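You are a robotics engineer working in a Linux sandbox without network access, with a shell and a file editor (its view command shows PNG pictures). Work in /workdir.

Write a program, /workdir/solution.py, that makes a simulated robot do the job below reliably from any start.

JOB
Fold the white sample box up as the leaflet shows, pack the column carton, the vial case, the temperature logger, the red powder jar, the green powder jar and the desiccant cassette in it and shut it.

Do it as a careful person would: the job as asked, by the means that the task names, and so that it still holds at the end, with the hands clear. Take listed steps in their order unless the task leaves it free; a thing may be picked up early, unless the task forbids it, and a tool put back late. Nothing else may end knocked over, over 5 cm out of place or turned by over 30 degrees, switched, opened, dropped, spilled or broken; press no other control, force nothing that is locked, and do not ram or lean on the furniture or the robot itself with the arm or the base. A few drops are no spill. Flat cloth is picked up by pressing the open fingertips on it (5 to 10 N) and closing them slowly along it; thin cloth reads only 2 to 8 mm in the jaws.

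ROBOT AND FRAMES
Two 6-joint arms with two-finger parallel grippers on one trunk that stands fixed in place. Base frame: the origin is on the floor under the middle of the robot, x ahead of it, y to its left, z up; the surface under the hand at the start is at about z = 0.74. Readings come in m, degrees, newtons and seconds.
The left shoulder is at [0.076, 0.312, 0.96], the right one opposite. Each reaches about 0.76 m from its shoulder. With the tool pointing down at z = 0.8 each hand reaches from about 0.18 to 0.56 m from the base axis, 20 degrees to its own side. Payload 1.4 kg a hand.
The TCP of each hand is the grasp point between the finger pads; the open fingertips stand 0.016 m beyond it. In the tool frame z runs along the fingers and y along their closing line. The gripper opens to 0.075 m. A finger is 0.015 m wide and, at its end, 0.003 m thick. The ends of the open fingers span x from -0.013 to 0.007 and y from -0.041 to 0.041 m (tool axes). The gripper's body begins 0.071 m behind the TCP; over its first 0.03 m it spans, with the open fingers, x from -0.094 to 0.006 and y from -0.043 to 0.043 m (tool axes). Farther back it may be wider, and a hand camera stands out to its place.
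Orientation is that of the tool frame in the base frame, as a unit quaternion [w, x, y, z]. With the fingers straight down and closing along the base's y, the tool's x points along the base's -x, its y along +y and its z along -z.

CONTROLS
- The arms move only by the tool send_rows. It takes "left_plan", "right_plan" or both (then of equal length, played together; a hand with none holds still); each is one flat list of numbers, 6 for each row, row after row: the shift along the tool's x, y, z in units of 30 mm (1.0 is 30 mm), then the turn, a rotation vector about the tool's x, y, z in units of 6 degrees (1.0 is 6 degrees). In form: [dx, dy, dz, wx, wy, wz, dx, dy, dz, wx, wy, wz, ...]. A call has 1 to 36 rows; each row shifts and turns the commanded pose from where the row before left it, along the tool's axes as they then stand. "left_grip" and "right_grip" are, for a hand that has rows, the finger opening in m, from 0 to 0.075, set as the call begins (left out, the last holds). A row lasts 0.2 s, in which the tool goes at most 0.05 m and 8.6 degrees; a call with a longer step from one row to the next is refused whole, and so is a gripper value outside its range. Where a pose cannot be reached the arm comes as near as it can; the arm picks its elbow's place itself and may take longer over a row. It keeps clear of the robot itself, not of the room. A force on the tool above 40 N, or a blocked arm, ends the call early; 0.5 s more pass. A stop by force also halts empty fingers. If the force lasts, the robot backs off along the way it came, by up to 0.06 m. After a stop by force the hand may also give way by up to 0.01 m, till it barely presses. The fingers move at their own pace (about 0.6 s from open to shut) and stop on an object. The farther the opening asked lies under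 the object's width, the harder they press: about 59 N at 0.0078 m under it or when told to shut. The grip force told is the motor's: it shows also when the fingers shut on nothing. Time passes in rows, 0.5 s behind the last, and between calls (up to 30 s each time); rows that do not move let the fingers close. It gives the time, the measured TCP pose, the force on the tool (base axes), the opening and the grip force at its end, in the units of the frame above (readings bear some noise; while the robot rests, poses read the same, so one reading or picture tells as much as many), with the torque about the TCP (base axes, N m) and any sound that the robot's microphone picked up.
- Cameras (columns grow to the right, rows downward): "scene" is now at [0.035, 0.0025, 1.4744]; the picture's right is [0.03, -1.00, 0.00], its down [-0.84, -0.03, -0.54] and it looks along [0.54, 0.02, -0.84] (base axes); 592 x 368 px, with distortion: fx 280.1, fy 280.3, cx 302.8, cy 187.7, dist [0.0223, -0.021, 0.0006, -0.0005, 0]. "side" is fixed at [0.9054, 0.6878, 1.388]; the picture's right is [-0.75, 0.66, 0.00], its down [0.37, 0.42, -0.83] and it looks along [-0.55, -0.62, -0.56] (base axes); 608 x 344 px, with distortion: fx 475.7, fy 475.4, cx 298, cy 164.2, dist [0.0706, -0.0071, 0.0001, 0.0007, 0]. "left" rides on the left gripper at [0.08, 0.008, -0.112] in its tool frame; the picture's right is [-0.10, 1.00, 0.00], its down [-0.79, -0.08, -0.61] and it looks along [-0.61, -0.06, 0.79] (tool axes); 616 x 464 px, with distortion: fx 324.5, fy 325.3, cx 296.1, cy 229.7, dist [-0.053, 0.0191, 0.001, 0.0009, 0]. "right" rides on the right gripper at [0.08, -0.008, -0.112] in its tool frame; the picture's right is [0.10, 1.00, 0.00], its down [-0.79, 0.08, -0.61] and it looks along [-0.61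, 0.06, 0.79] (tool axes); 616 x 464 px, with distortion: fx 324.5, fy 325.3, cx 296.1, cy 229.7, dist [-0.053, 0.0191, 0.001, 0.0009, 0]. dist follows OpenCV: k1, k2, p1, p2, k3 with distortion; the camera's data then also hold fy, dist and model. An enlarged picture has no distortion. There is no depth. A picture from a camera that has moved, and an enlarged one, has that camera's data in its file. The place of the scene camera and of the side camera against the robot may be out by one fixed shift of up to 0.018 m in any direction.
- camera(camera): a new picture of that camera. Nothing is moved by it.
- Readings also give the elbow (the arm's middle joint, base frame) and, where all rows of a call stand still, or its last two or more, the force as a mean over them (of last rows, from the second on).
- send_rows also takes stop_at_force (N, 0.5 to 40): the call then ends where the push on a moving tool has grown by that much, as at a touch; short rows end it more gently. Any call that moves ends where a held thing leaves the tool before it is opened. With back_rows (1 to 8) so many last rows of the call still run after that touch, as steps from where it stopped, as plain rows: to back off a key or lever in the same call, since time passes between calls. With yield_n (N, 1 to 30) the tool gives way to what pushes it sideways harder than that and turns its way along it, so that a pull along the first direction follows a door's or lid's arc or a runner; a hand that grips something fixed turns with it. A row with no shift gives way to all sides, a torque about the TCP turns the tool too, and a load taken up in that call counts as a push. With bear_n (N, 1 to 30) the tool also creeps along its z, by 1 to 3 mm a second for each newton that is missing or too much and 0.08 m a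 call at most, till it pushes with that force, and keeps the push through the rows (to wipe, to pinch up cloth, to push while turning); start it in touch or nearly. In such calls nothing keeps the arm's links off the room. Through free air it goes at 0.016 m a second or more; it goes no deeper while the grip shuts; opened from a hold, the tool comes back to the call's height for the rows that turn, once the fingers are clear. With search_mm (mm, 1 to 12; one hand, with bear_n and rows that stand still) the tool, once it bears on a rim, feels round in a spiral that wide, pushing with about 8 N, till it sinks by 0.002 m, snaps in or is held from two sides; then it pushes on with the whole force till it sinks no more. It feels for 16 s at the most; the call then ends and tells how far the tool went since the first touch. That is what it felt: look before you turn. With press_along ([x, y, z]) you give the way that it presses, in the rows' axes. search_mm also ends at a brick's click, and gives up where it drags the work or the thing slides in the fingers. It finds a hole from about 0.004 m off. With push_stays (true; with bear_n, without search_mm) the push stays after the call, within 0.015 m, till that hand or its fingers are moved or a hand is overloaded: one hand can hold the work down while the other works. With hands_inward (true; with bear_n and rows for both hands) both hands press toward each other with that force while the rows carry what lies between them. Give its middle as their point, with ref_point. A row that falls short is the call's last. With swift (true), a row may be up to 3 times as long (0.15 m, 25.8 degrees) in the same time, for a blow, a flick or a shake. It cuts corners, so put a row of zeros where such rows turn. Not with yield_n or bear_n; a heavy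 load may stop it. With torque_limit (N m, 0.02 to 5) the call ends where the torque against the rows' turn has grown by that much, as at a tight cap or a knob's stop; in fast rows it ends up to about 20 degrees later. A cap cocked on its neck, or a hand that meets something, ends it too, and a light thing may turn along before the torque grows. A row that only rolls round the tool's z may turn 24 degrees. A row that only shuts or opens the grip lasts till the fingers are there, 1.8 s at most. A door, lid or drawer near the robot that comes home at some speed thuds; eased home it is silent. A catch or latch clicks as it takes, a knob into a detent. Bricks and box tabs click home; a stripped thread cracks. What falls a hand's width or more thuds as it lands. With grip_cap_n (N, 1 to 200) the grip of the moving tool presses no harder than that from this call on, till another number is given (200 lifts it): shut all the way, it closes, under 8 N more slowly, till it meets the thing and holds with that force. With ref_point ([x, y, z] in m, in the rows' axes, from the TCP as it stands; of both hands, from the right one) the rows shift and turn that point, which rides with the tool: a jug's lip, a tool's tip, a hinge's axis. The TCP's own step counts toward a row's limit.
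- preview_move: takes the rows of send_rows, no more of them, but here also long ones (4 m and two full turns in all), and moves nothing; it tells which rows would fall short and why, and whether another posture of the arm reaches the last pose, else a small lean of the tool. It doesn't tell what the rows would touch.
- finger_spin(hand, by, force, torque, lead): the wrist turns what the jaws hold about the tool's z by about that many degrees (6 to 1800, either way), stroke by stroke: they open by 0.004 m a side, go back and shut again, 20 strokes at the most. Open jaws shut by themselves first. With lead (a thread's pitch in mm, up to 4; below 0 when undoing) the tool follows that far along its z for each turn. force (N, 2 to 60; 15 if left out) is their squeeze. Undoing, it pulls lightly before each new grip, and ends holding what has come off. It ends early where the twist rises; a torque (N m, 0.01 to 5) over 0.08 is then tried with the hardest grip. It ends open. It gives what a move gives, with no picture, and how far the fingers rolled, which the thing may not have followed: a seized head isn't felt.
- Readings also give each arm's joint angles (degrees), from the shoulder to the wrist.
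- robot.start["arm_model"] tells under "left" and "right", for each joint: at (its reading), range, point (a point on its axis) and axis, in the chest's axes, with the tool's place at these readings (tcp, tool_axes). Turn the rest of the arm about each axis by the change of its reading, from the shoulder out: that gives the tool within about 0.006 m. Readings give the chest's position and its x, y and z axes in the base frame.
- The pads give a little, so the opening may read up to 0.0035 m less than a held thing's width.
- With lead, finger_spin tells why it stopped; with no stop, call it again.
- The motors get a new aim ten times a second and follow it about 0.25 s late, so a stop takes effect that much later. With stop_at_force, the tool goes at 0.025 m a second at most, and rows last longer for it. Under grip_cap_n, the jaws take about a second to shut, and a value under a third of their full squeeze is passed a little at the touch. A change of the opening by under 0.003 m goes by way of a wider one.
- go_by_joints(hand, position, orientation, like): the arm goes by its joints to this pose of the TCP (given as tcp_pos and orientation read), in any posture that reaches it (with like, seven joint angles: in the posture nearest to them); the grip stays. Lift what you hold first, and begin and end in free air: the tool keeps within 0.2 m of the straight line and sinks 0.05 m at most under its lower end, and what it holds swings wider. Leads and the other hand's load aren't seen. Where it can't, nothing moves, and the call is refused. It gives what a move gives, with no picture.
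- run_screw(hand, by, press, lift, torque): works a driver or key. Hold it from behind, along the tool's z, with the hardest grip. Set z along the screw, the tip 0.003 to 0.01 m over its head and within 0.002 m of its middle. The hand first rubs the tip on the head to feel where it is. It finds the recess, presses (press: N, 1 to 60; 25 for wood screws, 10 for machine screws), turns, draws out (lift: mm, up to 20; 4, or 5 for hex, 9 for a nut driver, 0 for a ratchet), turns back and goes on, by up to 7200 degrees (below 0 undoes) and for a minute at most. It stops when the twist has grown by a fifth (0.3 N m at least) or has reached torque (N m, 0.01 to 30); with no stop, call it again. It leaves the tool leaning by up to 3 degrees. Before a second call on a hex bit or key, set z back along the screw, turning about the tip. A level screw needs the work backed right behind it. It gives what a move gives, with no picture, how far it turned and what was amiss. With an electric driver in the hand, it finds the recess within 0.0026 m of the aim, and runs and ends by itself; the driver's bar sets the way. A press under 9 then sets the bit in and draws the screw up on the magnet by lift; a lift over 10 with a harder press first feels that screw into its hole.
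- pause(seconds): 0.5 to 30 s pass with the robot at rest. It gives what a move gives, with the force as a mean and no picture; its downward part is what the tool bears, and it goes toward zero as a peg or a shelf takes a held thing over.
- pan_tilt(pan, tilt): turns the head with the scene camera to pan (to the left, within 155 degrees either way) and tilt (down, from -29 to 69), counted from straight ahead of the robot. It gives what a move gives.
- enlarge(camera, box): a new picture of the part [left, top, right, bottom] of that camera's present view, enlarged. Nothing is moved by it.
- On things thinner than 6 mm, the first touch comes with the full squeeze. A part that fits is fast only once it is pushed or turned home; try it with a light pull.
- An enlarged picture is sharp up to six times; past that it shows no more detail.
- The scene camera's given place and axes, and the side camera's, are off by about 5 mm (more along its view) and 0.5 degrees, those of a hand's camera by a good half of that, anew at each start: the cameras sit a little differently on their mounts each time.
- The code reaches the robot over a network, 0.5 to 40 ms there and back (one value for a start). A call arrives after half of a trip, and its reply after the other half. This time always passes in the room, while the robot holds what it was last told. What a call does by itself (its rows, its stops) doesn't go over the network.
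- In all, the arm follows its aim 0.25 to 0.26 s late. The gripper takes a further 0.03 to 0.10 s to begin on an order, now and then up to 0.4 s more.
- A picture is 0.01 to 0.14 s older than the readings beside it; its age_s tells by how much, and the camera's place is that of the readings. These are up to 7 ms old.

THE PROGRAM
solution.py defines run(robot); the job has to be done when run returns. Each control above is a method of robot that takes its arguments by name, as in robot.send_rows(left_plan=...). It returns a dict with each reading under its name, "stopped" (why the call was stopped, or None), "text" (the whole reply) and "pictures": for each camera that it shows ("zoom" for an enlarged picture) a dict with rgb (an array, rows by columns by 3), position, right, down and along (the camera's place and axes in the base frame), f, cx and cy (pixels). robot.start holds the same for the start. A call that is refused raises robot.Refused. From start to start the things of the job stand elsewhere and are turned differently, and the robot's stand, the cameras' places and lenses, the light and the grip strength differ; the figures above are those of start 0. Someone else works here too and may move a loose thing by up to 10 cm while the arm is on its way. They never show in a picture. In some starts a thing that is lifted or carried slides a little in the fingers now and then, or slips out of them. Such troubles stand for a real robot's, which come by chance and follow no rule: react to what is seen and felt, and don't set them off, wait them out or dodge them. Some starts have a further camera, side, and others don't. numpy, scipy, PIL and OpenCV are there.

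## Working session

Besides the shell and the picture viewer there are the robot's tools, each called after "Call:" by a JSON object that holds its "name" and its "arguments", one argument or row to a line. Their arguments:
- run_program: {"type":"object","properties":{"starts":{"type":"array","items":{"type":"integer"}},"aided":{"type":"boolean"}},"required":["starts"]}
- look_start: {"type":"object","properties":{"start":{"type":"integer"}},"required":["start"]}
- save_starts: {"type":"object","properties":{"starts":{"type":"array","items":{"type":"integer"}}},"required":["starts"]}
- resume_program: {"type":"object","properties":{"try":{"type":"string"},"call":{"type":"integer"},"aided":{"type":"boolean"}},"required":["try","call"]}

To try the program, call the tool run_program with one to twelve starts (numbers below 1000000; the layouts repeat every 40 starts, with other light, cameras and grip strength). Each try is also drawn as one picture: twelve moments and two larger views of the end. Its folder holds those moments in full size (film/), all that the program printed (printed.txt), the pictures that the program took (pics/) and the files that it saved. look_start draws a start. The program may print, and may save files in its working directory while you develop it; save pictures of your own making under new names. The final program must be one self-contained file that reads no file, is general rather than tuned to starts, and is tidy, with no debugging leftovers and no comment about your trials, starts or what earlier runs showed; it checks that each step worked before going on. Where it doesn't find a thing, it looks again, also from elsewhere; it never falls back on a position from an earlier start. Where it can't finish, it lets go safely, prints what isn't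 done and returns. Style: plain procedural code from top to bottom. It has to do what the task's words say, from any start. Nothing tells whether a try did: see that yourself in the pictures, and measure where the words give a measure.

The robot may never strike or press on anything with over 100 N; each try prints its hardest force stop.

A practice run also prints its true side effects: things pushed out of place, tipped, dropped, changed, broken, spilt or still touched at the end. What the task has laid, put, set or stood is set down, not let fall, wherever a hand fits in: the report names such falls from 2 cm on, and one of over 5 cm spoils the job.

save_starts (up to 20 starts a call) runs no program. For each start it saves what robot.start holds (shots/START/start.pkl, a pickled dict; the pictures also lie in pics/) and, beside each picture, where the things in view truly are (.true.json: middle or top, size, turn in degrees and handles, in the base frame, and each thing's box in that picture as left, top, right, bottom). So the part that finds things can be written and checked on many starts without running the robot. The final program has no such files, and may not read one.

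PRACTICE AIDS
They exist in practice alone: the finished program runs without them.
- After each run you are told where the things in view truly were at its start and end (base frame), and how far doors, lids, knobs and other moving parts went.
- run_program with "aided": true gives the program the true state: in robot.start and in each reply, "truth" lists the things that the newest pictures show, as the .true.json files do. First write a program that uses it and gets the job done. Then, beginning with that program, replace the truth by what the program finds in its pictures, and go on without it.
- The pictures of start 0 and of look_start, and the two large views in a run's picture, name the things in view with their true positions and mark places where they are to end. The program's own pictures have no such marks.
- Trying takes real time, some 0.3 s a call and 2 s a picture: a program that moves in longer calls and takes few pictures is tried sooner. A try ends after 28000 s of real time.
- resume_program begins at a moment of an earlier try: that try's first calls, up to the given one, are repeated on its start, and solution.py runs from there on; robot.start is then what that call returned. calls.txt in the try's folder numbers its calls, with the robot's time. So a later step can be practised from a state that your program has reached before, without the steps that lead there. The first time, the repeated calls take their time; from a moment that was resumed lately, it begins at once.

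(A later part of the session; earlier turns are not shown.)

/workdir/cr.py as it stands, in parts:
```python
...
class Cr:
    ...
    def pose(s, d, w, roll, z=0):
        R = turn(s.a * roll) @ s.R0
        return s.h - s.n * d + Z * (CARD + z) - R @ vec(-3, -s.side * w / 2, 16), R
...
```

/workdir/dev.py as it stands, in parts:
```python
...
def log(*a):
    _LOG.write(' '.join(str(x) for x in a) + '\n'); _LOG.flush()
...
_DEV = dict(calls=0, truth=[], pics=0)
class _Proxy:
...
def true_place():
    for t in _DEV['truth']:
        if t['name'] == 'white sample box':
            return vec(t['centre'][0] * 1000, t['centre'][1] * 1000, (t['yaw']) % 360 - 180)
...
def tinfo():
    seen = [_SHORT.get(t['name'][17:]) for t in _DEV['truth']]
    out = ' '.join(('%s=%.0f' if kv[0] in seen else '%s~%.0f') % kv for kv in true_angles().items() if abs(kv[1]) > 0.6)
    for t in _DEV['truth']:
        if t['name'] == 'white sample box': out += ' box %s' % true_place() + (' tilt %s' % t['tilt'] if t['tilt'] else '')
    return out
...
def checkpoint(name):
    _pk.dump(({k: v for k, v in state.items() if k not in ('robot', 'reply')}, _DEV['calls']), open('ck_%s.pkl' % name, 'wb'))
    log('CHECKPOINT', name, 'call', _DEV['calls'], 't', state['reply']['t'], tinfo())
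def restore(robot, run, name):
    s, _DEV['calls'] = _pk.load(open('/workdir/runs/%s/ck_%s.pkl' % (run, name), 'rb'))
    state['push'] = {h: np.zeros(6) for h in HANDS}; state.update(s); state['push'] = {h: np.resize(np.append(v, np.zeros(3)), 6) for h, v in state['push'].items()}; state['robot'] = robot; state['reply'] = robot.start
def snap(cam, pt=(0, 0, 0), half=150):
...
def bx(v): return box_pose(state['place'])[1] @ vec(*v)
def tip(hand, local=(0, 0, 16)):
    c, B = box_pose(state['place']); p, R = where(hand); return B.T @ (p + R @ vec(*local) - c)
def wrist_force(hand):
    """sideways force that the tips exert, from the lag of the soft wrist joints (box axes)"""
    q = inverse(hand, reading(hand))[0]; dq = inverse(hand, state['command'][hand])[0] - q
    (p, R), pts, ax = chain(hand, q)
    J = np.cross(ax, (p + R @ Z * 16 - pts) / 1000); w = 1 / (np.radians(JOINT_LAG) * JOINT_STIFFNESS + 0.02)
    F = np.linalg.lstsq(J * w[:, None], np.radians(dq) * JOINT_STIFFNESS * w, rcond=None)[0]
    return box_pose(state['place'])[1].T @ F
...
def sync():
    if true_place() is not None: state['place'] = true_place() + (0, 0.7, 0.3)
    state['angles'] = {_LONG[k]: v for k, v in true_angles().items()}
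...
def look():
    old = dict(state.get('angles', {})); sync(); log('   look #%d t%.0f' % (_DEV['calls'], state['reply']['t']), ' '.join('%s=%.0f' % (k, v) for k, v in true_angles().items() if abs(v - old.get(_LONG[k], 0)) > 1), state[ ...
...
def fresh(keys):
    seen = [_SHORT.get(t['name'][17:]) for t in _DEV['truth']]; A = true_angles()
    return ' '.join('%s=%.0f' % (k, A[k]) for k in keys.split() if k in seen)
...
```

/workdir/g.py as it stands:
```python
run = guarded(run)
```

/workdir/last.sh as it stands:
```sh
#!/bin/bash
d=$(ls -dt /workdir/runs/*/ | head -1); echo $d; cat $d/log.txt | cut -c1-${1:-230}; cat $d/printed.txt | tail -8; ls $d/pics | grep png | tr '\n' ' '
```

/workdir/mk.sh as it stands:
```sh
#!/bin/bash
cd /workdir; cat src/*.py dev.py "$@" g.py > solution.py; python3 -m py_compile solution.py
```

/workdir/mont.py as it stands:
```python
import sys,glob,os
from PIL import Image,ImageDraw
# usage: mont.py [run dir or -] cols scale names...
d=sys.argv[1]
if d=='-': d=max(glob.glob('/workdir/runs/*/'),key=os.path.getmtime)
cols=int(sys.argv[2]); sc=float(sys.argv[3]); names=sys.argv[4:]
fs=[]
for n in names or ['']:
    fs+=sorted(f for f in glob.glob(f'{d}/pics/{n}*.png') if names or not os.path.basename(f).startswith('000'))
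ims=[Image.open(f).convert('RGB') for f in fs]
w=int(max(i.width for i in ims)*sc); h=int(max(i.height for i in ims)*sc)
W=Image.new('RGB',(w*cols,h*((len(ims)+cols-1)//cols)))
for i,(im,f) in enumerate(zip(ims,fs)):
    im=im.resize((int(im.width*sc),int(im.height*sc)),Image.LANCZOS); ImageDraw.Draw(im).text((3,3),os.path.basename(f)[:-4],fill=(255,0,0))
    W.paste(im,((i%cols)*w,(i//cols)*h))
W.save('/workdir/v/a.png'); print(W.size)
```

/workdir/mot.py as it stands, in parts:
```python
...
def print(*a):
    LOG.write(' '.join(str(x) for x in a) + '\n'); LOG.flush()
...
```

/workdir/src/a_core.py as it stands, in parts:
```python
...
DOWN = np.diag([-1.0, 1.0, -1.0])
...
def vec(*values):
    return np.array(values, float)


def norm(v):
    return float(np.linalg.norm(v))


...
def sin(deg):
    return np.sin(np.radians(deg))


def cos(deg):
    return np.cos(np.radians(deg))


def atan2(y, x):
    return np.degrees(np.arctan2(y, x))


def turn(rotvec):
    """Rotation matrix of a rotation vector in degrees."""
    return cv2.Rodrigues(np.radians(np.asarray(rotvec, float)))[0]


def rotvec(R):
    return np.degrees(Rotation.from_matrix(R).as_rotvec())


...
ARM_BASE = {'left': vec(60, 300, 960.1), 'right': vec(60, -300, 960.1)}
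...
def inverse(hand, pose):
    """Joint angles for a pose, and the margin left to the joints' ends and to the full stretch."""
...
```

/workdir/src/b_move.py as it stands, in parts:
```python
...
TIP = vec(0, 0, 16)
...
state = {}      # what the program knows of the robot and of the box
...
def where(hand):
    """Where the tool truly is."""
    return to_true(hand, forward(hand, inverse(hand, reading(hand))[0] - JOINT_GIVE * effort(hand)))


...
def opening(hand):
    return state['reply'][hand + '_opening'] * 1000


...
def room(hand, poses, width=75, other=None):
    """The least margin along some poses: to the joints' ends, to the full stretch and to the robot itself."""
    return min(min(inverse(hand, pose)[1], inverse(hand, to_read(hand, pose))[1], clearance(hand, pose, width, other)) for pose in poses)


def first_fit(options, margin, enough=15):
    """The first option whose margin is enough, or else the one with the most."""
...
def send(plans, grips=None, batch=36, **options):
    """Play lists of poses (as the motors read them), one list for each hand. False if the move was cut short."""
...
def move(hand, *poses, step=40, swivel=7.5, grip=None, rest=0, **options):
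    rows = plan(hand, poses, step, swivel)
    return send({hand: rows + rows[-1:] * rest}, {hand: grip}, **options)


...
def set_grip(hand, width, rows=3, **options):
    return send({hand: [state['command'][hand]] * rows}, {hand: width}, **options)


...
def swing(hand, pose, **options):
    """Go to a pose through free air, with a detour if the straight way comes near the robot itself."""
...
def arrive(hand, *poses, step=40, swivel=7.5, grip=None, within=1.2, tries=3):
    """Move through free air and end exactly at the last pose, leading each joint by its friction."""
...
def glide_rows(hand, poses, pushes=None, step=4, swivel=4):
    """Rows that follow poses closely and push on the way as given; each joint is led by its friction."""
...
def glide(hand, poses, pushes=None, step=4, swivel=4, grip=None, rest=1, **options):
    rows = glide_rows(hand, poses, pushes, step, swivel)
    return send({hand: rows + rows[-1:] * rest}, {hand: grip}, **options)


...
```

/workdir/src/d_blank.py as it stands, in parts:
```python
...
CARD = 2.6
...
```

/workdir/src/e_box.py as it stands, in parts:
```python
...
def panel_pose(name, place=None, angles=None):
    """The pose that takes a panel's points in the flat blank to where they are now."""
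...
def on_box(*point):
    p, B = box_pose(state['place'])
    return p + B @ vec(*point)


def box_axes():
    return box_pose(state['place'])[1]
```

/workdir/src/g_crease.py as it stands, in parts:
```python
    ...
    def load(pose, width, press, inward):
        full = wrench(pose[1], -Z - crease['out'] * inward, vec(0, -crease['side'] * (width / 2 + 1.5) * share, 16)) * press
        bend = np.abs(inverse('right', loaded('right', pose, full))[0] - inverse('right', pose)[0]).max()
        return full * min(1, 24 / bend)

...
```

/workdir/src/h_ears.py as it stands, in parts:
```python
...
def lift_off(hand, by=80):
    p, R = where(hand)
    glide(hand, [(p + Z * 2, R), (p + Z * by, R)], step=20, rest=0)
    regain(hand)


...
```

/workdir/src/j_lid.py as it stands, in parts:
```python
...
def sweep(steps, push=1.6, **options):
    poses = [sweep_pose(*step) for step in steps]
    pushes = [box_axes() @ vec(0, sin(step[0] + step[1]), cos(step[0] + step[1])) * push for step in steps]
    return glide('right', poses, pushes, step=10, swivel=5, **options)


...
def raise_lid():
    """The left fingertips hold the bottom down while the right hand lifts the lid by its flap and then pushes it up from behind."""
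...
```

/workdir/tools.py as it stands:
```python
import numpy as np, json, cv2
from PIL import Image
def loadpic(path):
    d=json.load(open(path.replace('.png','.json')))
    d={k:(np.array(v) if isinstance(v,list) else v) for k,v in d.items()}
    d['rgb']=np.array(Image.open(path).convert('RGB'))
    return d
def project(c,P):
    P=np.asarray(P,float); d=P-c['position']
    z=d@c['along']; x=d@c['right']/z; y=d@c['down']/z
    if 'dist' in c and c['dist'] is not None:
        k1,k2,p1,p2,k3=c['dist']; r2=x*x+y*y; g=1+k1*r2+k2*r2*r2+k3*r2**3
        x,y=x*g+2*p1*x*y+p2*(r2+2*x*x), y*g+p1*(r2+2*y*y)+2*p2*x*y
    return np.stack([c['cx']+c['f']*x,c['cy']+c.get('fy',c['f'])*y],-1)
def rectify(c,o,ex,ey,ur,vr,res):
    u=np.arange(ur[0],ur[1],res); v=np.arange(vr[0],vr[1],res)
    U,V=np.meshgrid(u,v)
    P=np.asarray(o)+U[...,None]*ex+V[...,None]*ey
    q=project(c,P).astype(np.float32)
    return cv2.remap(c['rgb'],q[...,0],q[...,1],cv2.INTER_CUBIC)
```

View /workdir/v/a.png

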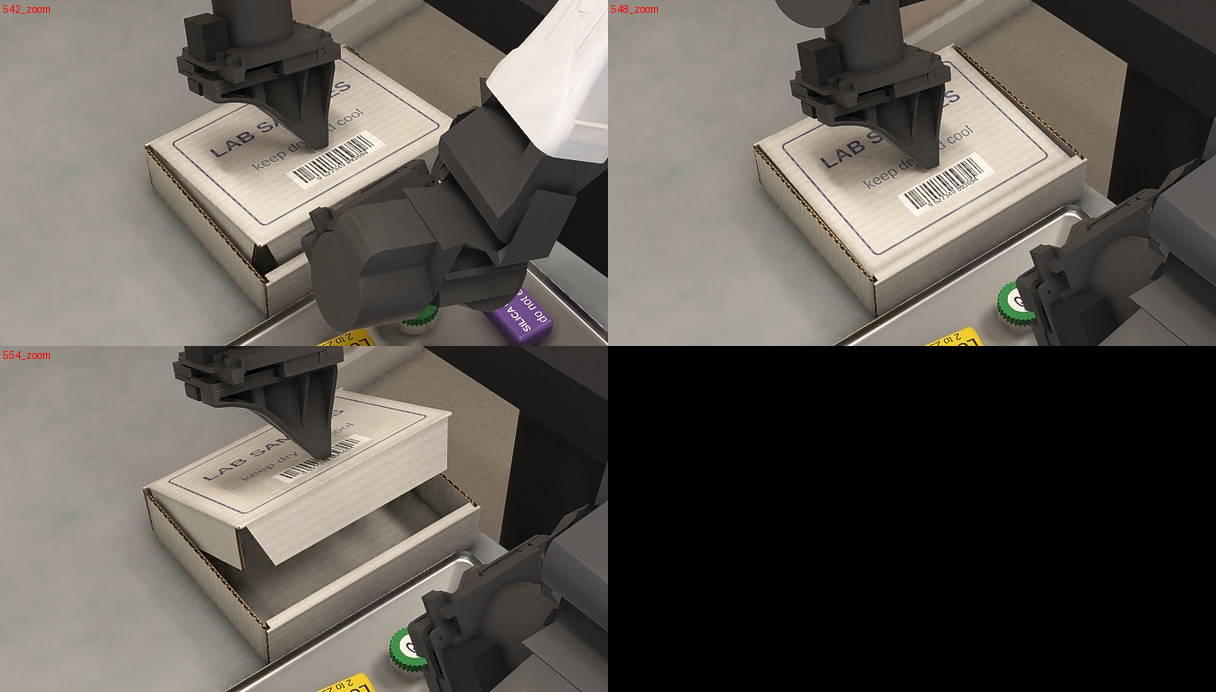

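```bash
cd /workdir && cat > e36.py <<'EOF'
def top_pose(lid, s, roll=25, lean=10):
    p, Q = panel_pose('lid', angles={'back wall': 90, 'lid': lid})
    R = box_axes() @ turn(X * roll) @ turn(-Y * lean) @ DOWN
    return p + Q @ vec(0, -135.1 - s, -1) - R @ TIP, R
def tuck_pose(lid, flap, r, roll=52):
    p, Q = panel_pose('lid flap', angles={'back wall': 90, 'lid': lid, 'lid flap': flap})
    R = box_axes() @ turn(-X * roll) @ DOWN
    return p + Q @ vec(0, -297.4 - r, -1) - R @ TIP, R
def say(tag): log(tag, fresh('B L LF'), (true_place() - state['place']).round() if true_place() is not None else '', 'R', tip('right')[1:].round(), wrist_force('right')[1:], 'L', tip('left')[1:].round(), wrist_force('left')[1:])
def both(right, left, rpush, lpush, rest=2):
    rows = {'right': glide_rows('right', right, rpush), 'left': glide_rows('left', left, lpush)}
    n = max(map(len, rows.values()))
    return send({h: [r[int(i * len(r) / n)] for i in range(n)] + r[-1:] * rest for h, r in rows.items()})
def run(robot):
    robot = _Proxy(robot); restore(robot, '070_start17', 'flap60'); look()
    raise_lid(); lift_off('left', 90); look(); checkpoint('raised')
    Q = box_axes() @ turn(-Y * 5) @ DOWN
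    def hold(y, z, roll=0):
        R = box_axes() @ turn(-X * roll) @ turn(-Y * 5) @ DOWN
        return on_box(-30, y, z) - R @ TIP, R
    swing('left', hold(83, 100), grip=40, grip_cap_n=200); arrive('left', hold(83, 32), step=20); set_grip('left', 0, rows=4, grip_cap_n=40)
    glide('left', [where('left')], -Z * 5)
    sweep([(60, 14), (80, 16), (90, 20), (90, 30)], rest=5); say('30'); checkpoint('half')
    glide('left', [hold(83, 34), hold(83, 34), hold(85, 45, 12), hold(95, 66, 35), hold(140, 110, 50)], step=10, swivel=7, grip=34, grip_cap_n=200); say('released')
    for lid, s in ((45, 130), (58, 118), (70, 110)):
        glide('right', [top_pose(lid, s)], bx((0, cos(lid), -sin(lid))) * 1.8, step=8, rest=2); say(lid)
    checkpoint('low')
    arrive('left', tuck_pose(70, 45, 34), step=15, grip=0); say('near')
    for flap, f in ((70, 1), (88, 3), (102, 5)):
        glide('left', [tuck_pose(71, flap, 31)], bx((0, cos(70 + flap), -sin(70 + flap))) * f, rest=2); say('tuck%d' % flap)
    snap('side', (0, 0, 50), 140)
    both([top_pose(78, 110)], [tuck_pose(76, 102, 30)], -Z * 3, bx((0, -5, 0))); say('down')
    glide('right', [top_pose(82, 110)], -Z * 4, rest=2); say('82')
    p, R = where('left')
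    glide('left', [(p + bx((0, 25, 15)), R), (p + bx((0, 110, 70)), R)], step=20, rest=0); say('left out'); checkpoint('tucked')
    for f in (6, 12):
        glide('right', [top_pose(91, 110)], -Z * f, rest=2); say(f)
    checkpoint('shut'); set_grip('right', None, rows=30); say('dwell')
    lift_off('right', 60); say('off'); state['reply'] = robot.pause(seconds=20); say('later')
    snap('side', (0, 0, 50), 140)
EOF
./mk.sh e36.py
```

```text
(no output)
```

Call:
{"name": "resume_program", "arguments": {
  "try": "070_start17",
  "call": 408,
  "aided": true
}}

```text
start 17: the program ran to its end; ended at 949 s after 48 calls; force stops 0; side effects: sample box lid is still touched; picture: runs/077_start17/film.png
truly, at the start (base frame, m): white sample box middle [0.433, -0.177, 0.741], turned 175.0 degrees; column carton middle [0.537, 0.143, 0.754], turned -93.0 degrees; white sample box inside top [0.433, -0.178, 0.743], turned 175.0 degrees; vial case middle [0.471, 0.191, 0.754], turned -102.0 degrees; temperature logger middle [0.462, 0.098, 0.752], turned -16.0 degrees; red powder jar middle [0.4, 0.206, 0.754], turned -96.0 degrees; green powder jar middle [0.39, 0.107, 0.754], turned -96.0 degrees; desiccant cassette middle [0.338, 0.162, 0.753], turned -101.0 degrees; steel sample tray middle [0.437, 0.152, 0.746], turned -96.0 degrees; white sample box right front ear middle [0.317, -0.054, 0.741], turned to -0.0 degrees (shut 90.0, open 0.0); white sample box right side middle [0.307, -0.166, 0.741], turned to 0.0 degrees (shut 90.0, open 0.0); white sample box inner wall middle [0.446, -0.012, 0.741], turned to -0.0 degrees (shut 90.0, open 0.0); white sample box wall top middle [0.444, -0.039, 0.741], turned to -0.0 degrees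 (shut 90.0, open 0.0); white sample box front wall middle [0.442, -0.066, 0.741], turned to -0.0 degrees (shut 90.0, open 0.0); white sample box right back ear middle [0.299, -0.276, 0.741], turned to 0.0 degrees (shut 90.0, open 0.0); white sample box back wall middle [0.424, -0.287, 0.741], turned to -0.0 degrees (shut 90.0, open 0.0)
truly, at the end (base frame, m): white sample box middle [0.364, -0.039, 0.741], turned 174.0 degrees; column carton middle [0.537, 0.143, 0.754], turned -93.0 degrees; white sample box inside top [0.364, -0.04, 0.743], turned 174.0 degrees; vial case middle [0.471, 0.192, 0.754], turned -102.0 degrees; temperature logger middle [0.462, 0.099, 0.752], turned -16.0 degrees; red powder jar middle [0.401, 0.207, 0.754], turned -96.0 degrees; green powder jar middle [0.391, 0.108, 0.754], turned -96.0 degrees; desiccant cassette middle [0.338, 0.163, 0.753], turned -101.0 degrees; white sample box lid middle [0.36, -0.082, 0.848], turned to 58.1 degrees (shut 90.0, open 0.0); white sample box lid flap middle [0.367, -0.008, 0.912], turned to 35.6 degrees (shut 90.0, open 0.0); white sample box right lid wing middle [0.266, -0.057, 0.837], turned to 93.1 degrees (shut 90.0, open 0.0); white sample box wall top middle [0.373, 0.045, 0.79], turned to 83.5 degrees (shut 90.0, open 0.0); white sample box left lid wing middle [0.458, -0.076, 0.837], turned to 90.1 degrees (shut 90.0, open 0.0); white sample box back wall middle [0.355, -0.131, 0.765], turned to 74.6 degrees (shut 90.0, open 0.0); white sample box front wall middle [0.373, 0.048, 0.766], turned to 89.4 degrees (shut 90.0, open 0.0); white sample box inner wall middle [0.372, 0.041, 0.767], turned to 95.6 degrees (shut 90.0, open 0.0)
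truly, parts that move: white sample box right front ear turns from 90 (shut) to 0 (open) degrees: -0 at the start, -0 to 89.6 on the way, 89.6 at the end; white sample box right side turns from 90 (shut) to 0 (open) degrees: 0 at the start, 0 to 89.1 on the way, 89 at the end; white sample box inner wall turns from 90 (shut) to 0 (open) degrees: -0 at the start, -0 to 95.6 on the way, 95.6 at the end; white sample box wall top turns from 90 (shut) to 0 (open) degrees: -0 at the start, -0 to 85.7 on the way, 83.5 at the end; white sample box front wall turns from 90 (shut) to 0 (open) degrees: -0 at the start, -0 to 89.8 on the way, 89.4 at the end; white sample box right back ear turns from 90 (shut) to 0 (open) degrees: 0 at the start, 0 to 90.6 on the way, 88.4 at the end; white sample box back wall turns from 90 (shut) to 0 (open) degrees: -0 at the start, -0.2 to 90.6 on the way, 74.6 at the end; white sample box left lid wing turns from 90 (shut) to 0 (open) degrees: 0.1 at the start, 0.1 to 153.1 on the way, 90.1 at the end
```

```bash
cd /workdir && ./last.sh 150; python3 mont.py - 2 1
```

```text
/workdir/runs/077_start17/
   look #408 t819  [ 363. -112.   -1.]
L=13 LF=77 [ 363. -113.   -1.] gap 22.519844917673055
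   look #419 t848 B=15 L=13 [ 363. -112.   -1.]
CHECKPOINT lifted call 419 t 848.5 nS=89 fS=89 nFE=90 fFE~90 nBE=86 fBE~85 F=90 T=85 I=94 B=15 L~13 nW~93 fW~90 LF~77 box [ 363. -113.   -1.]
(22, 6) L=2 LF=77 [ 363. -113.   -1.] gap 26.544055726265924
(35, 12) L=7 LF=77 [ 362. -113.   -1.] gap 32.45960981637795
(55, 14) B=59 L=11 LF=77 [ 362. -113.   -1.] gap 47.377483555505464
(75, 14) B=79 L=10 LF=77 [ 362. -113.   -1.] gap 46.63466090326256
(90, 15) B=90 L=15 LF=77 [ 362. -113.   -1.] gap 49.296235264662386
  #427 TEXT ['the left forearm leant on something, up to 4 N']
(90, 30) B=90 L=25 LF=77 [ 362. -113.   -1.] gap 24.894485689583533
   look #429 t876 B=90 L=10 [ 362. -112.   -1.]
CHECKPOINT raised call 429 t 876.5 nS=89 fS~89 nFE=90 fFE~90 nBE~86 fBE~85 F=89 T=85 I=94 B~90 L=10 nW=93 fW~90 LF=77 box [ 362. -113.   -1.]
  #437 TEXT ['the left forearm leant on something, up to 7 N']
30 L=28 LF=78 [ 3.  3. -0.] R [-26. 165.] [1.6 1.1] L [87. 31.] [-1.1 -7. ]
CHECKPOINT half call 437 t 893.5 nS=89 fS~89 nFE=90 fFE~90 nBE~86 fBE~85 F=90 T=85 I=95 B~90 L=28 nW=93 fW~90 LF=78 box [ 365. -109.   -1.]
released L=17 LF=78 [ 4. 69. -3.] R [-22. 166.] [0.9 1.1] L [143. 109.] [-1.8 -0.1]
45 L=18 LF=78 [ 2. 72. -5.] R [  4. 138.] [-1.2  2.8] L [143. 109.] [-1.9 -0.2]
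58 B=90 L=24 LF=78 [ 2. 73. -5.] R [ 11. 110.] [ 1.2 -1.7] L [143. 109.] [-1.9 -0.1]
70 B=90 L=38 LF=78 [ 2. 73. -5.] R [15. 89.] [ 1.6 -3.2] L [143. 109.] [-2.  -0.2]
CHECKPOINT low call 441 t 902.7 nS~89 fS~89 nFE=90 fFE~90 nBE~86 fBE~85 F=89 T=84 I=96 B=90 L=38 nW=93 fW~90 LF=78 box [364. -39.  -6.]
near B=90 L=38 LF=78 [ 2. 73. -5.] R [15. 88.] [ 1.3 -2.5] L [99. 93.] [-2.7 -0.9]
tuck70 B=90 L=38 LF=78 [ 2. 73. -5.] R [15. 88.] [ 1.3 -2.4] L [91. 80.] [-3.7 -2. ]
tuck88 B=90 L=38 LF=78 [ 2. 73. -5.] R [15. 88.] [ 1.2 -2.4] L [79. 77.] [-3.8 -1.9]
tuck102 B=90 L=37 LF=79 [ 2. 73. -5.] R [15. 88.] [ 1.5 -2.7] L [71. 76.] [-5.5 -1.9]
down B=91 L=40 LF=90 [ 2. 73. -5.] R [16. 86.] [  5.7 -12. ] L [72. 64.] [-5.2 -1. ]
82 B=91 L=40 LF=89 [ 2. 73. -5.] R [17. 84.] [  7.7 -16.1] L [73. 63.] [-5.7 -1.4]
left out B=90 L=68 LF=35 [ 2. 73. -5.] R [26. 67.] [-0.3 -5.7] L [188. 134.] [-2.9 -0.4]
CHECKPOINT tucked call 450 t 916.7 nS~89 fS~89 nFE~90 fFE~90 nBE=90 fBE=90 F~89 T=84 I~96 B=90 L=68 nW=93 fW=90 LF=35 box [364. -39.  -6.]
6 B=91 L=86 LF=33 [ 2. 73. -5.] R [28. 54.] [ 0.3 -8.5] L [188. 134.] [-3.  -0.5]
12 B=90 L=87 LF=27 [ 2. 73. -5.] R [28. 53.] [ -0.3 -13. ] L [188. 134.] [-3.  -0.6]
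CHECKPOINT shut call 452 t 920.0 nS~89 fS~89 nFE~90 fFE~90 nBE=91 fBE=91 F~89 T=84 I~96 B=90 L=87 nW=93 fW=90 LF=27 box [364. -39.  -6.]
dwell B=90 L=87 LF=24 [ 2. 73. -5.] R [28. 53.] [ -0.4 -13. ] L [188. 134.] [-3.  -0.6]
off B=75 L=58 LF=36 [ 2. 73. -5.] R [ 28. 110.] [-2.   3.3] L [188. 134.] [-3.1 -0.6]
later B=75 L=58 LF=36 [ 2. 73. -5.] R [ 29. 112.] [-2.   3.2] L [189. 135.] [-3.3 -0.8]
521_zoom.png 531_zoom.png (1216, 346)
```

View /workdir/v/a.png

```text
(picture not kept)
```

```bash
cd /workdir && python3 - <<'EOF'
s=open('/workdir/e36.py').read()
a=s.index("def run(robot):"); b=s.index("    checkpoint('low')")
s=s[:a]+'''def run(robot):
    robot = _Proxy(robot); restore(robot, '077_start17', 'low'); look()
    for lid, s in ((48, 60), (58, 85), (70, 110)):
        glide('right', [top_pose(lid, s)], bx((0, cos(lid), -sin(lid))) * 1.8, step=8, rest=2); say(lid)
    sync()
'''+s[b:]
open('/workdir/e36.py','w').write(s)
EOF
./mk.sh e36.py
```

```text
(no output)
```

Call:
{"name": "resume_program", "arguments": {
  "try": "077_start17",
  "call": 441,
  "aided": true
}}

```text
start 17: the program ran to its end; ended at 960 s after 20 calls; force stops 0; side effects: goods tray was pushed out of place; sample box lid is still touched; picture: runs/078_start17/film.png
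truly, at the start (base frame, m): white sample box middle [0.433, -0.177, 0.741], turned 175.0 degrees; column carton middle [0.537, 0.143, 0.754], turned -93.0 degrees; white sample box inside top [0.433, -0.178, 0.743], turned 175.0 degrees; vial case middle [0.471, 0.191, 0.754], turned -102.0 degrees; temperature logger middle [0.462, 0.098, 0.752], turned -16.0 degrees; red powder jar middle [0.4, 0.206, 0.754], turned -96.0 degrees; green powder jar middle [0.39, 0.107, 0.754], turned -96.0 degrees; desiccant cassette middle [0.338, 0.162, 0.753], turned -101.0 degrees; steel sample tray middle [0.437, 0.152, 0.746], turned -96.0 degrees; white sample box right front ear middle [0.317, -0.054, 0.741], turned to -0.0 degrees (shut 90.0, open 0.0); white sample box right side middle [0.307, -0.166, 0.741], turned to 0.0 degrees (shut 90.0, open 0.0); white sample box inner wall middle [0.446, -0.012, 0.741], turned to -0.0 degrees (shut 90.0, open 0.0); white sample box wall top middle [0.444, -0.039, 0.741], turned to -0.0 degrees (shut 90.0, open 0.0); white sample box front wall middle [0.442, -0.066, 0.741], turned to -0.0 degrees (shut 90.0, open 0.0); white sample box right back ear middle [0.299, -0.276, 0.741], turned to 0.0 degrees (shut 90.0, open 0.0); white sample box back wall middle [0.424, -0.287, 0.741], turned to -0.0 degrees (shut 90.0, open 0.0)
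truly, at the end (base frame, m): white sample box middle [0.38, 0.084, 0.741], turned 169.0 degrees; column carton middle [0.561, 0.25, 0.754], turned -98.0 degrees; white sample box inside top [0.38, 0.082, 0.743], turned 169.0 degrees; vial case middle [0.5, 0.304, 0.754], turned -107.0 degrees; temperature logger middle [0.482, 0.212, 0.752], turned -21.0 degrees; red powder jar middle [0.43, 0.325, 0.754], turned -100.0 degrees; green powder jar middle [0.412, 0.227, 0.754], turned -100.0 degrees; desiccant cassette middle [0.364, 0.287, 0.753], turned -106.0 degrees; white sample box lid middle [0.373, 0.045, 0.846], turned to 58.6 degrees (shut 90.0, open 0.0); white sample box lid flap middle [0.387, 0.121, 0.899], turned to 56.4 degrees (shut 90.0, open 0.0); white sample box right lid wing middle [0.282, 0.078, 0.835], turned to 93.1 degrees (shut 90.0, open 0.0); white sample box wall top middle [0.396, 0.166, 0.79], turned to 83.4 degrees (shut 90.0, open 0.0); white sample box left lid wing middle [0.471, 0.042, 0.835], turned to 90.1 degrees (shut 90.0, open 0.0); white sample box back wall middle [0.363, -0.007, 0.765], turned to 76.7 degrees (shut 90.0, open 0.0); white sample box front wall middle [0.397, 0.169, 0.766], turned to 89.4 degrees (shut 90.0, open 0.0); white sample box inner wall middle [0.395, 0.162, 0.767], turned to 95.7 degrees (shut 90.0, open 0.0)
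truly, parts that move: white sample box right front ear turns from 90 (shut) to 0 (open) degrees: -0 at the start, -0 to -0 on the way, -0 at the end; white sample box right side turns from 90 (shut) to 0 (open) degrees: 0 at the start, 0 to 89 on the way, 89 at the end; white sample box inner wall turns from 90 (shut) to 0 (open) degrees: -0 at the start, -0 to 95.7 on the way, 95.7 at the end; white sample box wall top turns from 90 (shut) to 0 (open) degrees: -0 at the start, -0 to 85.4 on the way, 83.4 at the end; white sample box front wall turns from 90 (shut) to 0 (open) degrees: -0 at the start, -0 to 89.8 on the way, 89.4 at the end; white sample box right back ear turns from 90 (shut) to 0 (open) degrees: 0 at the start, 0 to 90.1 on the way, 90.1 at the end; white sample box back wall turns from 90 (shut) to 0 (open) degrees: -0 at the start, -0 to 90.6 on the way, 76.7 at the end; white sample box lid flap turns from 90 (shut) to 0 (open) degrees: 77.3 at the start, 31 to 145.4 on the way, 56.4 at the end
```

```bash
cd /workdir && ./last.sh 150; python3 mont.py - 2 1
```

```text
/workdir/runs/078_start17/
   look #441 t903 nBE=90 T=84 I=96 L=38 [364. -38.  -6.]
48 B=90 L=42 LF=78 [-2.  6. -1.] R [-50.  87.] [ 1.8 -0.1] L [ 66. 109.] [-1.8 -0.1]
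58 B=90 L=35 LF=92 [ 0. 32. -2.] R [-28.  91.] [ 2.6 -0.8] L [ 67. 109.] [-2.3 -0.4]
70 B=90 L=28 LF=124 [ 8. 65. -1.] R [ 1. 93.] [ 6.7 -6.5] L [ 70. 108.] [-3.7 -0.8]
CHECKPOINT low call 444 t 908.3 nS~89 fS~89 nFE~90 fFE~90 nBE=90 fBE=90 F~89 T=84 I~96 B=90 L=28 nW=93 fW=90 LF=124 box [372.  27.  -7.]
near B=90 L=41 LF=78 [ 0. -1. -0.] R [-57.  88.] [ 2.1 -1. ] L [99. 93.] [-3.6 -1.3]
tuck70 B=90 L=41 LF=78 [ 0. -1. -0.] R [-57.  88.] [ 2.1 -1. ] L [92. 78.] [-3.8 -2.5]
tuck88 B=90 L=41 LF=78 [ 0. -1. -0.] R [-57.  87.] [ 2.  -0.9] L [80. 73.] [-3.5 -1.8]
tuck102 B=90 L=41 LF=78 [ 0. -1. -0.] R [-57.  87.] [ 2.  -0.8] L [66. 76.] [-3.5 -1.1]
down B=91 L=65 LF=145 [ 6. 45. -3.] R [ 2. 72.] [ 4.8 -6.7] L [70. 57.] [-2.3  0.7]
82 B=91 L=65 LF=145 [ 6. 46. -3.] R [ 3. 71.] [  7.7 -10.5] L [72. 56.] [-3.3  0.6]
left out B=90 L=79 LF=62 [ 9. 55. -4.] R [17. 62.] [ 1.8 -4.3] L [187. 125.] [-1.2 -0.5]
CHECKPOINT tucked call 455 t 927.7 nS~89 fS~89 nFE~90 fFE~90 nBE=90 fBE=90 F~89 T=84 I~96 B=90 L=79 nW=93 fW=90 LF=62 box [381.  83. -11.]
6 B=91 L=86 LF=41 [ 9. 56. -4.] R [18. 55.] [  4.3 -10.2] L [188. 125.] [-1.3 -0.6]
12 B=91 L=86 LF=35 [ 9. 56. -4.] R [18. 54.] [  4.5 -15.8] L [188. 125.] [-1.3 -0.6]
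CHECKPOINT shut call 457 t 930.8 nS~89 fS~89 nFE~90 fFE~90 nBE=90 fBE=90 F~89 T=84 I~96 B=91 L=86 nW=93 fW=90 LF=35 box [381.  84. -11.]
dwell B=91 L=87 LF=31 [ 9. 56. -4.] R [18. 54.] [  4.6 -15.9] L [188. 125.] [-1.5 -0.8]
off B=77 L=59 LF=56 [ 8. 56. -4.] R [ 17. 112.] [-0.8  2.1] L [188. 125.] [-1.5 -0.8]
later B=77 L=59 LF=56 [ 8. 56. -4.] R [ 18. 114.] [-0.9  2.1] L [188. 125.] [-1.5 -0.9]
528_zoom.png 538_zoom.png (1216, 346)
```

View /workdir/v/a.png

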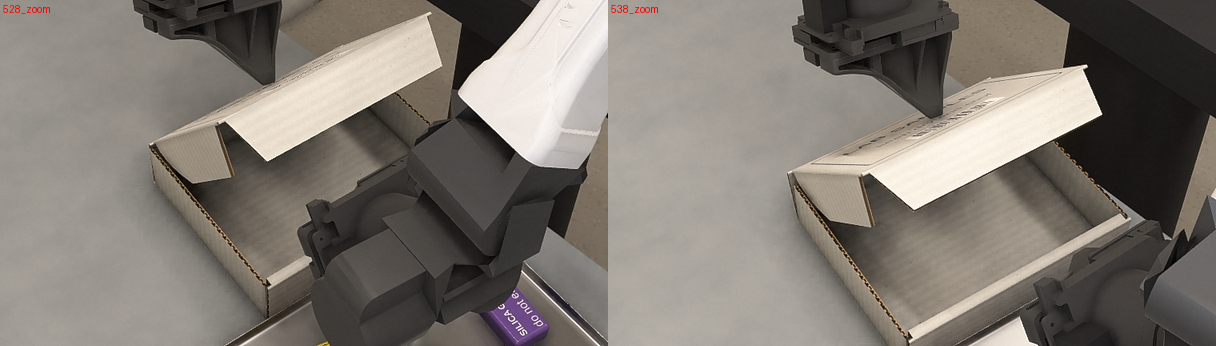

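```bash
cd /workdir && cat > t.py <<'EOF'
exec(open('off.py').read())
import json
for st in range(20):
    T={}
    for f in glob.glob(f'shots/{st}/pics/*.true.json'):
        d=json.load(open(f)); d=d if isinstance(d,list) else d.get('things',d)
        for t in d: T[t['name']]=t
    if st==0: print({k:{a:b for a,b in v.items() if a!='box'} for k,v in T.items() if 'sample box' not in k})
    b=T['white sample box']; tr=T.get('steel sample tray')
    s='%2d box %4.0f %4.0f %3.0f tray %s |'%(st,b['centre'][0]*1e3,b['centre'][1]*1e3,b['yaw']%360-180, '%3.0f %3.0f %4.0f'%(tr['centre'][0]*1e3,tr['centre'][1]*1e3,tr['yaw']) if tr else '?')
    for n in ('column carton','vial case','temperature logger','red powder jar','green powder jar','desiccant cassette'):
        t=T.get(n)
        if not t: s+=' -'; continue
        p=np.array(t['centre'])*1e3; d=p[:2]-ARM_BASE['left'][:2]
        s+=' %s %3.0f,%3.0f r%3.0f a%4.0f'%(n[0],p[0],p[1],norm(d),(t['yaw']-atan2(d[1],d[0])+90)%180-90)
    print(s)
for lean in (0,10,20,25,30):
  for spin in (0,45,90):
    r=300
    while r<700:
        R=turn(Z*spin)@turn(-Y*lean)@DOWN
        if inverse('left',(vec(60+r,300,748)-R@TIP,R))[1]<3: break
        r+=5
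    print((lean,spin,r),end=' ')
EOF
python3 t.py
```

```text
{'column carton': {'name': 'column carton', 'centre': [0.602, 0.15, 0.754], 'size': [0.115, 0.028, 0.02], 'yaw': -91.0, 'tilt': 0, 'foot_top_z': [0.744, 0.764]}, 'vial case': {'name': 'vial case', 'centre': [0.535, 0.197, 0.754], 'size': [0.066, 0.042, 0.02], 'yaw': -100.0, 'tilt': 0, 'foot_top_z': [0.744, 0.764]}, 'temperature logger': {'name': 'temperature logger', 'centre': [0.528, 0.103, 0.752], 'size': [0.058, 0.024, 0.017], 'yaw': -14.0, 'tilt': 0, 'foot_top_z': [0.744, 0.761]}, 'red powder jar': {'name': 'red powder jar', 'centre': [0.463, 0.209, 0.754], 'size': [0.036, 0.036, 0.021], 'yaw': -94.0, 'tilt': 0, 'foot_top_z': [0.744, 0.765]}, 'green powder jar': {'name': 'green powder jar', 'centre': [0.457, 0.11, 0.754], 'size': [0.036, 0.036, 0.021], 'yaw': -94.0, 'tilt': 0, 'foot_top_z': [0.744, 0.765]}, 'desiccant cassette': {'name': 'desiccant cassette', 'centre': [0.402, 0.163, 0.753], 'size': [0.05, 0.034, 0.018], 'yaw': -99.0, 'tilt': 0, 'foot_top_z': [0.744, 0.762]}}
 0 box  489 -189  -7 tray ? | c 602,150 r562 a -76 v 535,197 r486 a -88 t 528,103 r508 a   9 r 463,209 r413 a -81 g 457,110 r440 a -68 d 402,163 r368 a -77
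 1 box  371 -174 -16 tray 404 154  -85 | c 503,162 r464 a -65 v 430,198 r384 a -76 t 438,105 r425 a  22 r 358,200 r314 a -66 g 366,101 r365 a -52 d 304,146 r289 a -58
 2 box  322 -243 -16 tray 338 103  -92 | c 437,100 r427 a -61 v 369,144 r346 a -71 t 366, 50 r395 a  27 r 297,155 r278 a -61 g 294, 55 r339 a -46 d 238,107 r263 a -50
 3 box  431 -240   2 tray 426 102  -85 | c 526,111 r503 a -60 v 452,146 r421 a -70 t 461, 53 r471 a  27 r 380,148 r354 a -60 g 389, 48 r414 a -48 d 326, 93 r337 a -52
 4 box  511 -155   8 tray 475 162  -84 | c 575,173 r530 a -67 v 501,207 r451 a -78 t 511,114 r488 a  18 r 428,208 r379 a -70 g 439,108 r425 a -57 d 376,152 r349 a -64
 5 box  461 -167   1 tray ? | c 527,152 r490 a -69 v 457,194 r411 a -81 t 457,100 r445 a  17 r 385,202 r339 a -73 g 385,102 r381 a -59 d 327,152 r305 a -66
 6 box  487 -218   5 tray 481  98  -89 | c 581, 99 r558 a -65 v 510,140 r478 a -75 t 512, 46 r518 a  20 r 438,147 r408 a -67 g 440, 47 r457 a -55 d 381, 96 r380 a -62
 7 box  436 -177  11 tray 454 161  -87 | c 554,166 r512 a -69 v 482,204 r433 a -80 t 487,110 r467 a  17 r 409,208 r361 a -72 g 415,109 r403 a -59 d 354,155 r328 a -66
 8 box  464  -75  21 tray 425 250  -85 | c 524,259 r466 a -77 v 451,294 r391 a  90 t 459,201 r411 a   9 r 378,296 r318 a -84 g 387,196 r343 a -67 d 325,241 r271 a -77
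 9 box  343 -204   2 tray 358 106  -85 | c 458,114 r439 a -57 v 384,151 r357 a -66 t 392, 57 r411 a  31 r 312,153 r292 a -55 g 320, 53 r359 a -41 d 258, 98 r283 a -44
10 box  456 -221 -10 tray ? | c 529,105 r508 a -61 v 457,143 r427 a -71 t 462, 49 r474 a  25 r 385,147 r359 a -62 g 390, 47 r416 a -50 d 330, 93 r340 a -55
11 box  356 -125  11 tray 328 206  -97 | c 427,193 r382 a -78 v 363,244 r308 a  87 t 351,151 r327 a  10 r 292,261 r235 a -87 g 280,162 r260 a -65 d 228,218 r187 a -76
12 box  387  -58 -33 tray 381 262  -87 | c 480,268 r421 a -80 v 408,306 r348 a  86 t 413,212 r364 a   7 r 336,310 r276 a -89 g 341,210 r295 a -69 d 281,257 r225 a -81
13 box  339 -260 -19 tray ? | c 426, 48 r444 a -57 v 360, 96 r363 a -67 t 352,  3 r417 a  30 r 289,111 r297 a -55 g 280, 11 r363 a -42 d 227, 66 r287 a -46
14 box  446 -108  -1 tray 451 206  -93 | c 551,200 r501 a -78 v 483,246 r426 a  88 t 478,152 r443 a   6 r 411,258 r354 a -86 g 406,158 r374 a -71 d 351,211 r304 a -81
15 box  470 -282  17 tray ? | c 583, 62 r575 a -63 v 513,104 r494 a -73 t 513, 10 r538 a  23 r 441,112 r425 a -64 g 441, 12 r478 a -53 d 383, 61 r402 a -59
16 box  394 -183 -10 tray 374 169  -89 | c 474,171 r434 a -69 v 403,212 r354 a -81 t 405,118 r390 a  19 r 331,218 r283 a -72 g 333,118 r328 a -55 d 274,167 r252 a -62
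17 box  433 -177  -5 tray 437 152  -96 | c 537,143 r502 a -75 v 471,191 r425 a -87 t 462, 98 r450 a  11 r 400,206 r353 a -81 g 390,107 r382 a -66 d 338,162 r310 a -75
18 box  445 -143  14 tray 425 198  -87 | c 525,204 r475 a -72 v 452,241 r396 a -84 t 458,148 r426 a  14 r 380,245 r325 a -77 g 386,145 r361 a -62 d 325,192 r286 a -70
19 box  435 -107 -13 tray 419 212  -90 | c 519,212 r467 a -76 v 449,254 r392 a -89 t 449,160 r413 a  10 r 377,262 r319 a -83 g 377,162 r346 a -66 d 319,212 r274 a -76
(0, 0, 490) (0, 45, 500) (0, 90, 530) (10, 0, 535) (10, 45, 535) (10, 90, 535) (20, 0, 580) (20, 45, 565) (20, 90, 530) (25, 0, 605) (25, 45, 580) (25, 90, 530) (30, 0, 625) (30, 45, 595) (30, 90, 530) 
```

```bash
cd /workdir && cat > src/k_pack.py <<'EOF'


# ---------------------------------------------------------------- packing
# For each thing: its length, width and height, and its place on the box's bottom, where it lies along y.

GOODS = {'column carton': ((115, 28, 20), (68, -8)), 'vial case': ((66, 42, 20), (16, -41)), 'temperature logger': ((58, 24, 17), (20, 31)),
         'red powder jar': ((36, 36, 21), (-45, -52)), 'green powder jar': ((36, 36, 21), (-63, -6)), 'desiccant cassette': ((50, 34, 18), (-25, 32))}
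PAD = vec(-3, 0, 8)


def grasp_pose(foot, heading, lean, roll, back, width):
    """The tool at a thing that stands on `foot`. `heading` is the way that the fingers' sloping edge faces, `back` the offset from the middle."""
    R = turn(Z * heading) @ turn(X * roll) @ turn(-Y * lean) @ DOWN
    low = 2.5 + 10 * sin(lean) + 8 * cos(lean) + abs(sin(roll)) * (width / 2 + 3)
    return foot - turn(Z * heading) @ X * back + Z * low - R @ PAD, R


def raised(pose, by):
    return pose[0] + Z * by, pose[1]


def choose_grasp(name, foot, heading):
    """The poses at the thing and at its place in the box that leave the arm room."""
    (length, width, _), place = GOODS[name]
    goal = on_box(*place, CARD)
    radial = atan2(*(foot - ARM_BASE['left'])[1::-1])
    headings = [heading + 180 * k for k in range(-2, 3)] if length > width else [state['place'][2] - 90 + k for k in (0, 30, -30, 60, 90, 120)]
    headings = [heading for heading in headings if abs(heading - radial) < 112]
    options = []
    for roll, back in ((0, 0), (0, 0.2), (6, 0.2), (12, 0.2), (18, 0.2), (24, 0.2)):
        back *= length - width
        for lean in (18, 26, 8):
            for heading in headings:
                tilt = -roll * np.sign(heading - radial)
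                options += [(grasp_pose(foot, heading, lean, tilt, back, width + 20), grasp_pose(goal, state['place'][2] - 90, lean, then, back, width))
                            for then in (tilt / 2, tilt / 2 + 6)]
    return first_fit(options, lambda poses: room('left', [raised(pose, up) for pose in poses for up in (0, 75)], width + 25), 8)


def pack_item(name):
    width = GOODS[name][0][1]
    foot, heading = find_item(name)
    pick, put = choose_grasp(name, foot, heading)
    log(name, 'room', room('left', [pick]).round(), room('left', [put]).round(), rotvec(pick[1] @ DOWN).round(), rotvec(put[1] @ DOWN).round())
    swing('left', raised(pick, 70), grip=width + 24, grip_cap_n=200)
    arrive('left', raised(pick, 25), pick, step=15, within=1.5)
    set_grip('left', 0, rows=5, grip_cap_n=25)
    log('  held', opening('left'), wrist_force('left'))
    glide('left', [raised(pick, 30), raised(pick, 70)], step=15, rest=0)
    swing('left', raised(put, 72))
    arrive('left', raised(put, 30), step=15, within=2)
    log('  over', opening('left'), wrist_force('left'))
    glide('left', [put], -Z * 1.5, step=6, rest=2)
    log('  down', (where('left')[0] - put[0]), wrist_force('left'))
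    set_grip('left', width + 9, rows=2, grip_cap_n=200)
    lift_off('left', 75)
    foot, heading = find_item(name)
    log('  at', box_axes().T @ (foot - on_box(0, 0, 0)), heading, true_place() - state['place'], 't', state['reply']['t'])
EOF
cat >> dev.py <<'EOF'
def find_item(name):
    for cam in (None, 'scene'):
        if cam: state['robot'].camera(camera=cam)
        for t in _DEV['truth']:
            if t['name'] == name: return vec(t['centre'][0], t['centre'][1], t['foot_top_z'][0]) * 1000, t['yaw']
EOF
cat > e37.py <<'EOF'
def run(robot):
    robot = _Proxy(robot); restore(robot, '077_start17', 'raised'); look()
    p, R = where('left'); move('left', (p + bx((0, 120, 30)), R))
    for name in GOODS: pack_item(name)
    look(); log(tinfo()); checkpoint('packed'); snap('side', (0, 0, 50), 160); snap('scene', (0, 0, 20), 160)
EOF
./mk.sh e37.py
```

```text
(no output)
```

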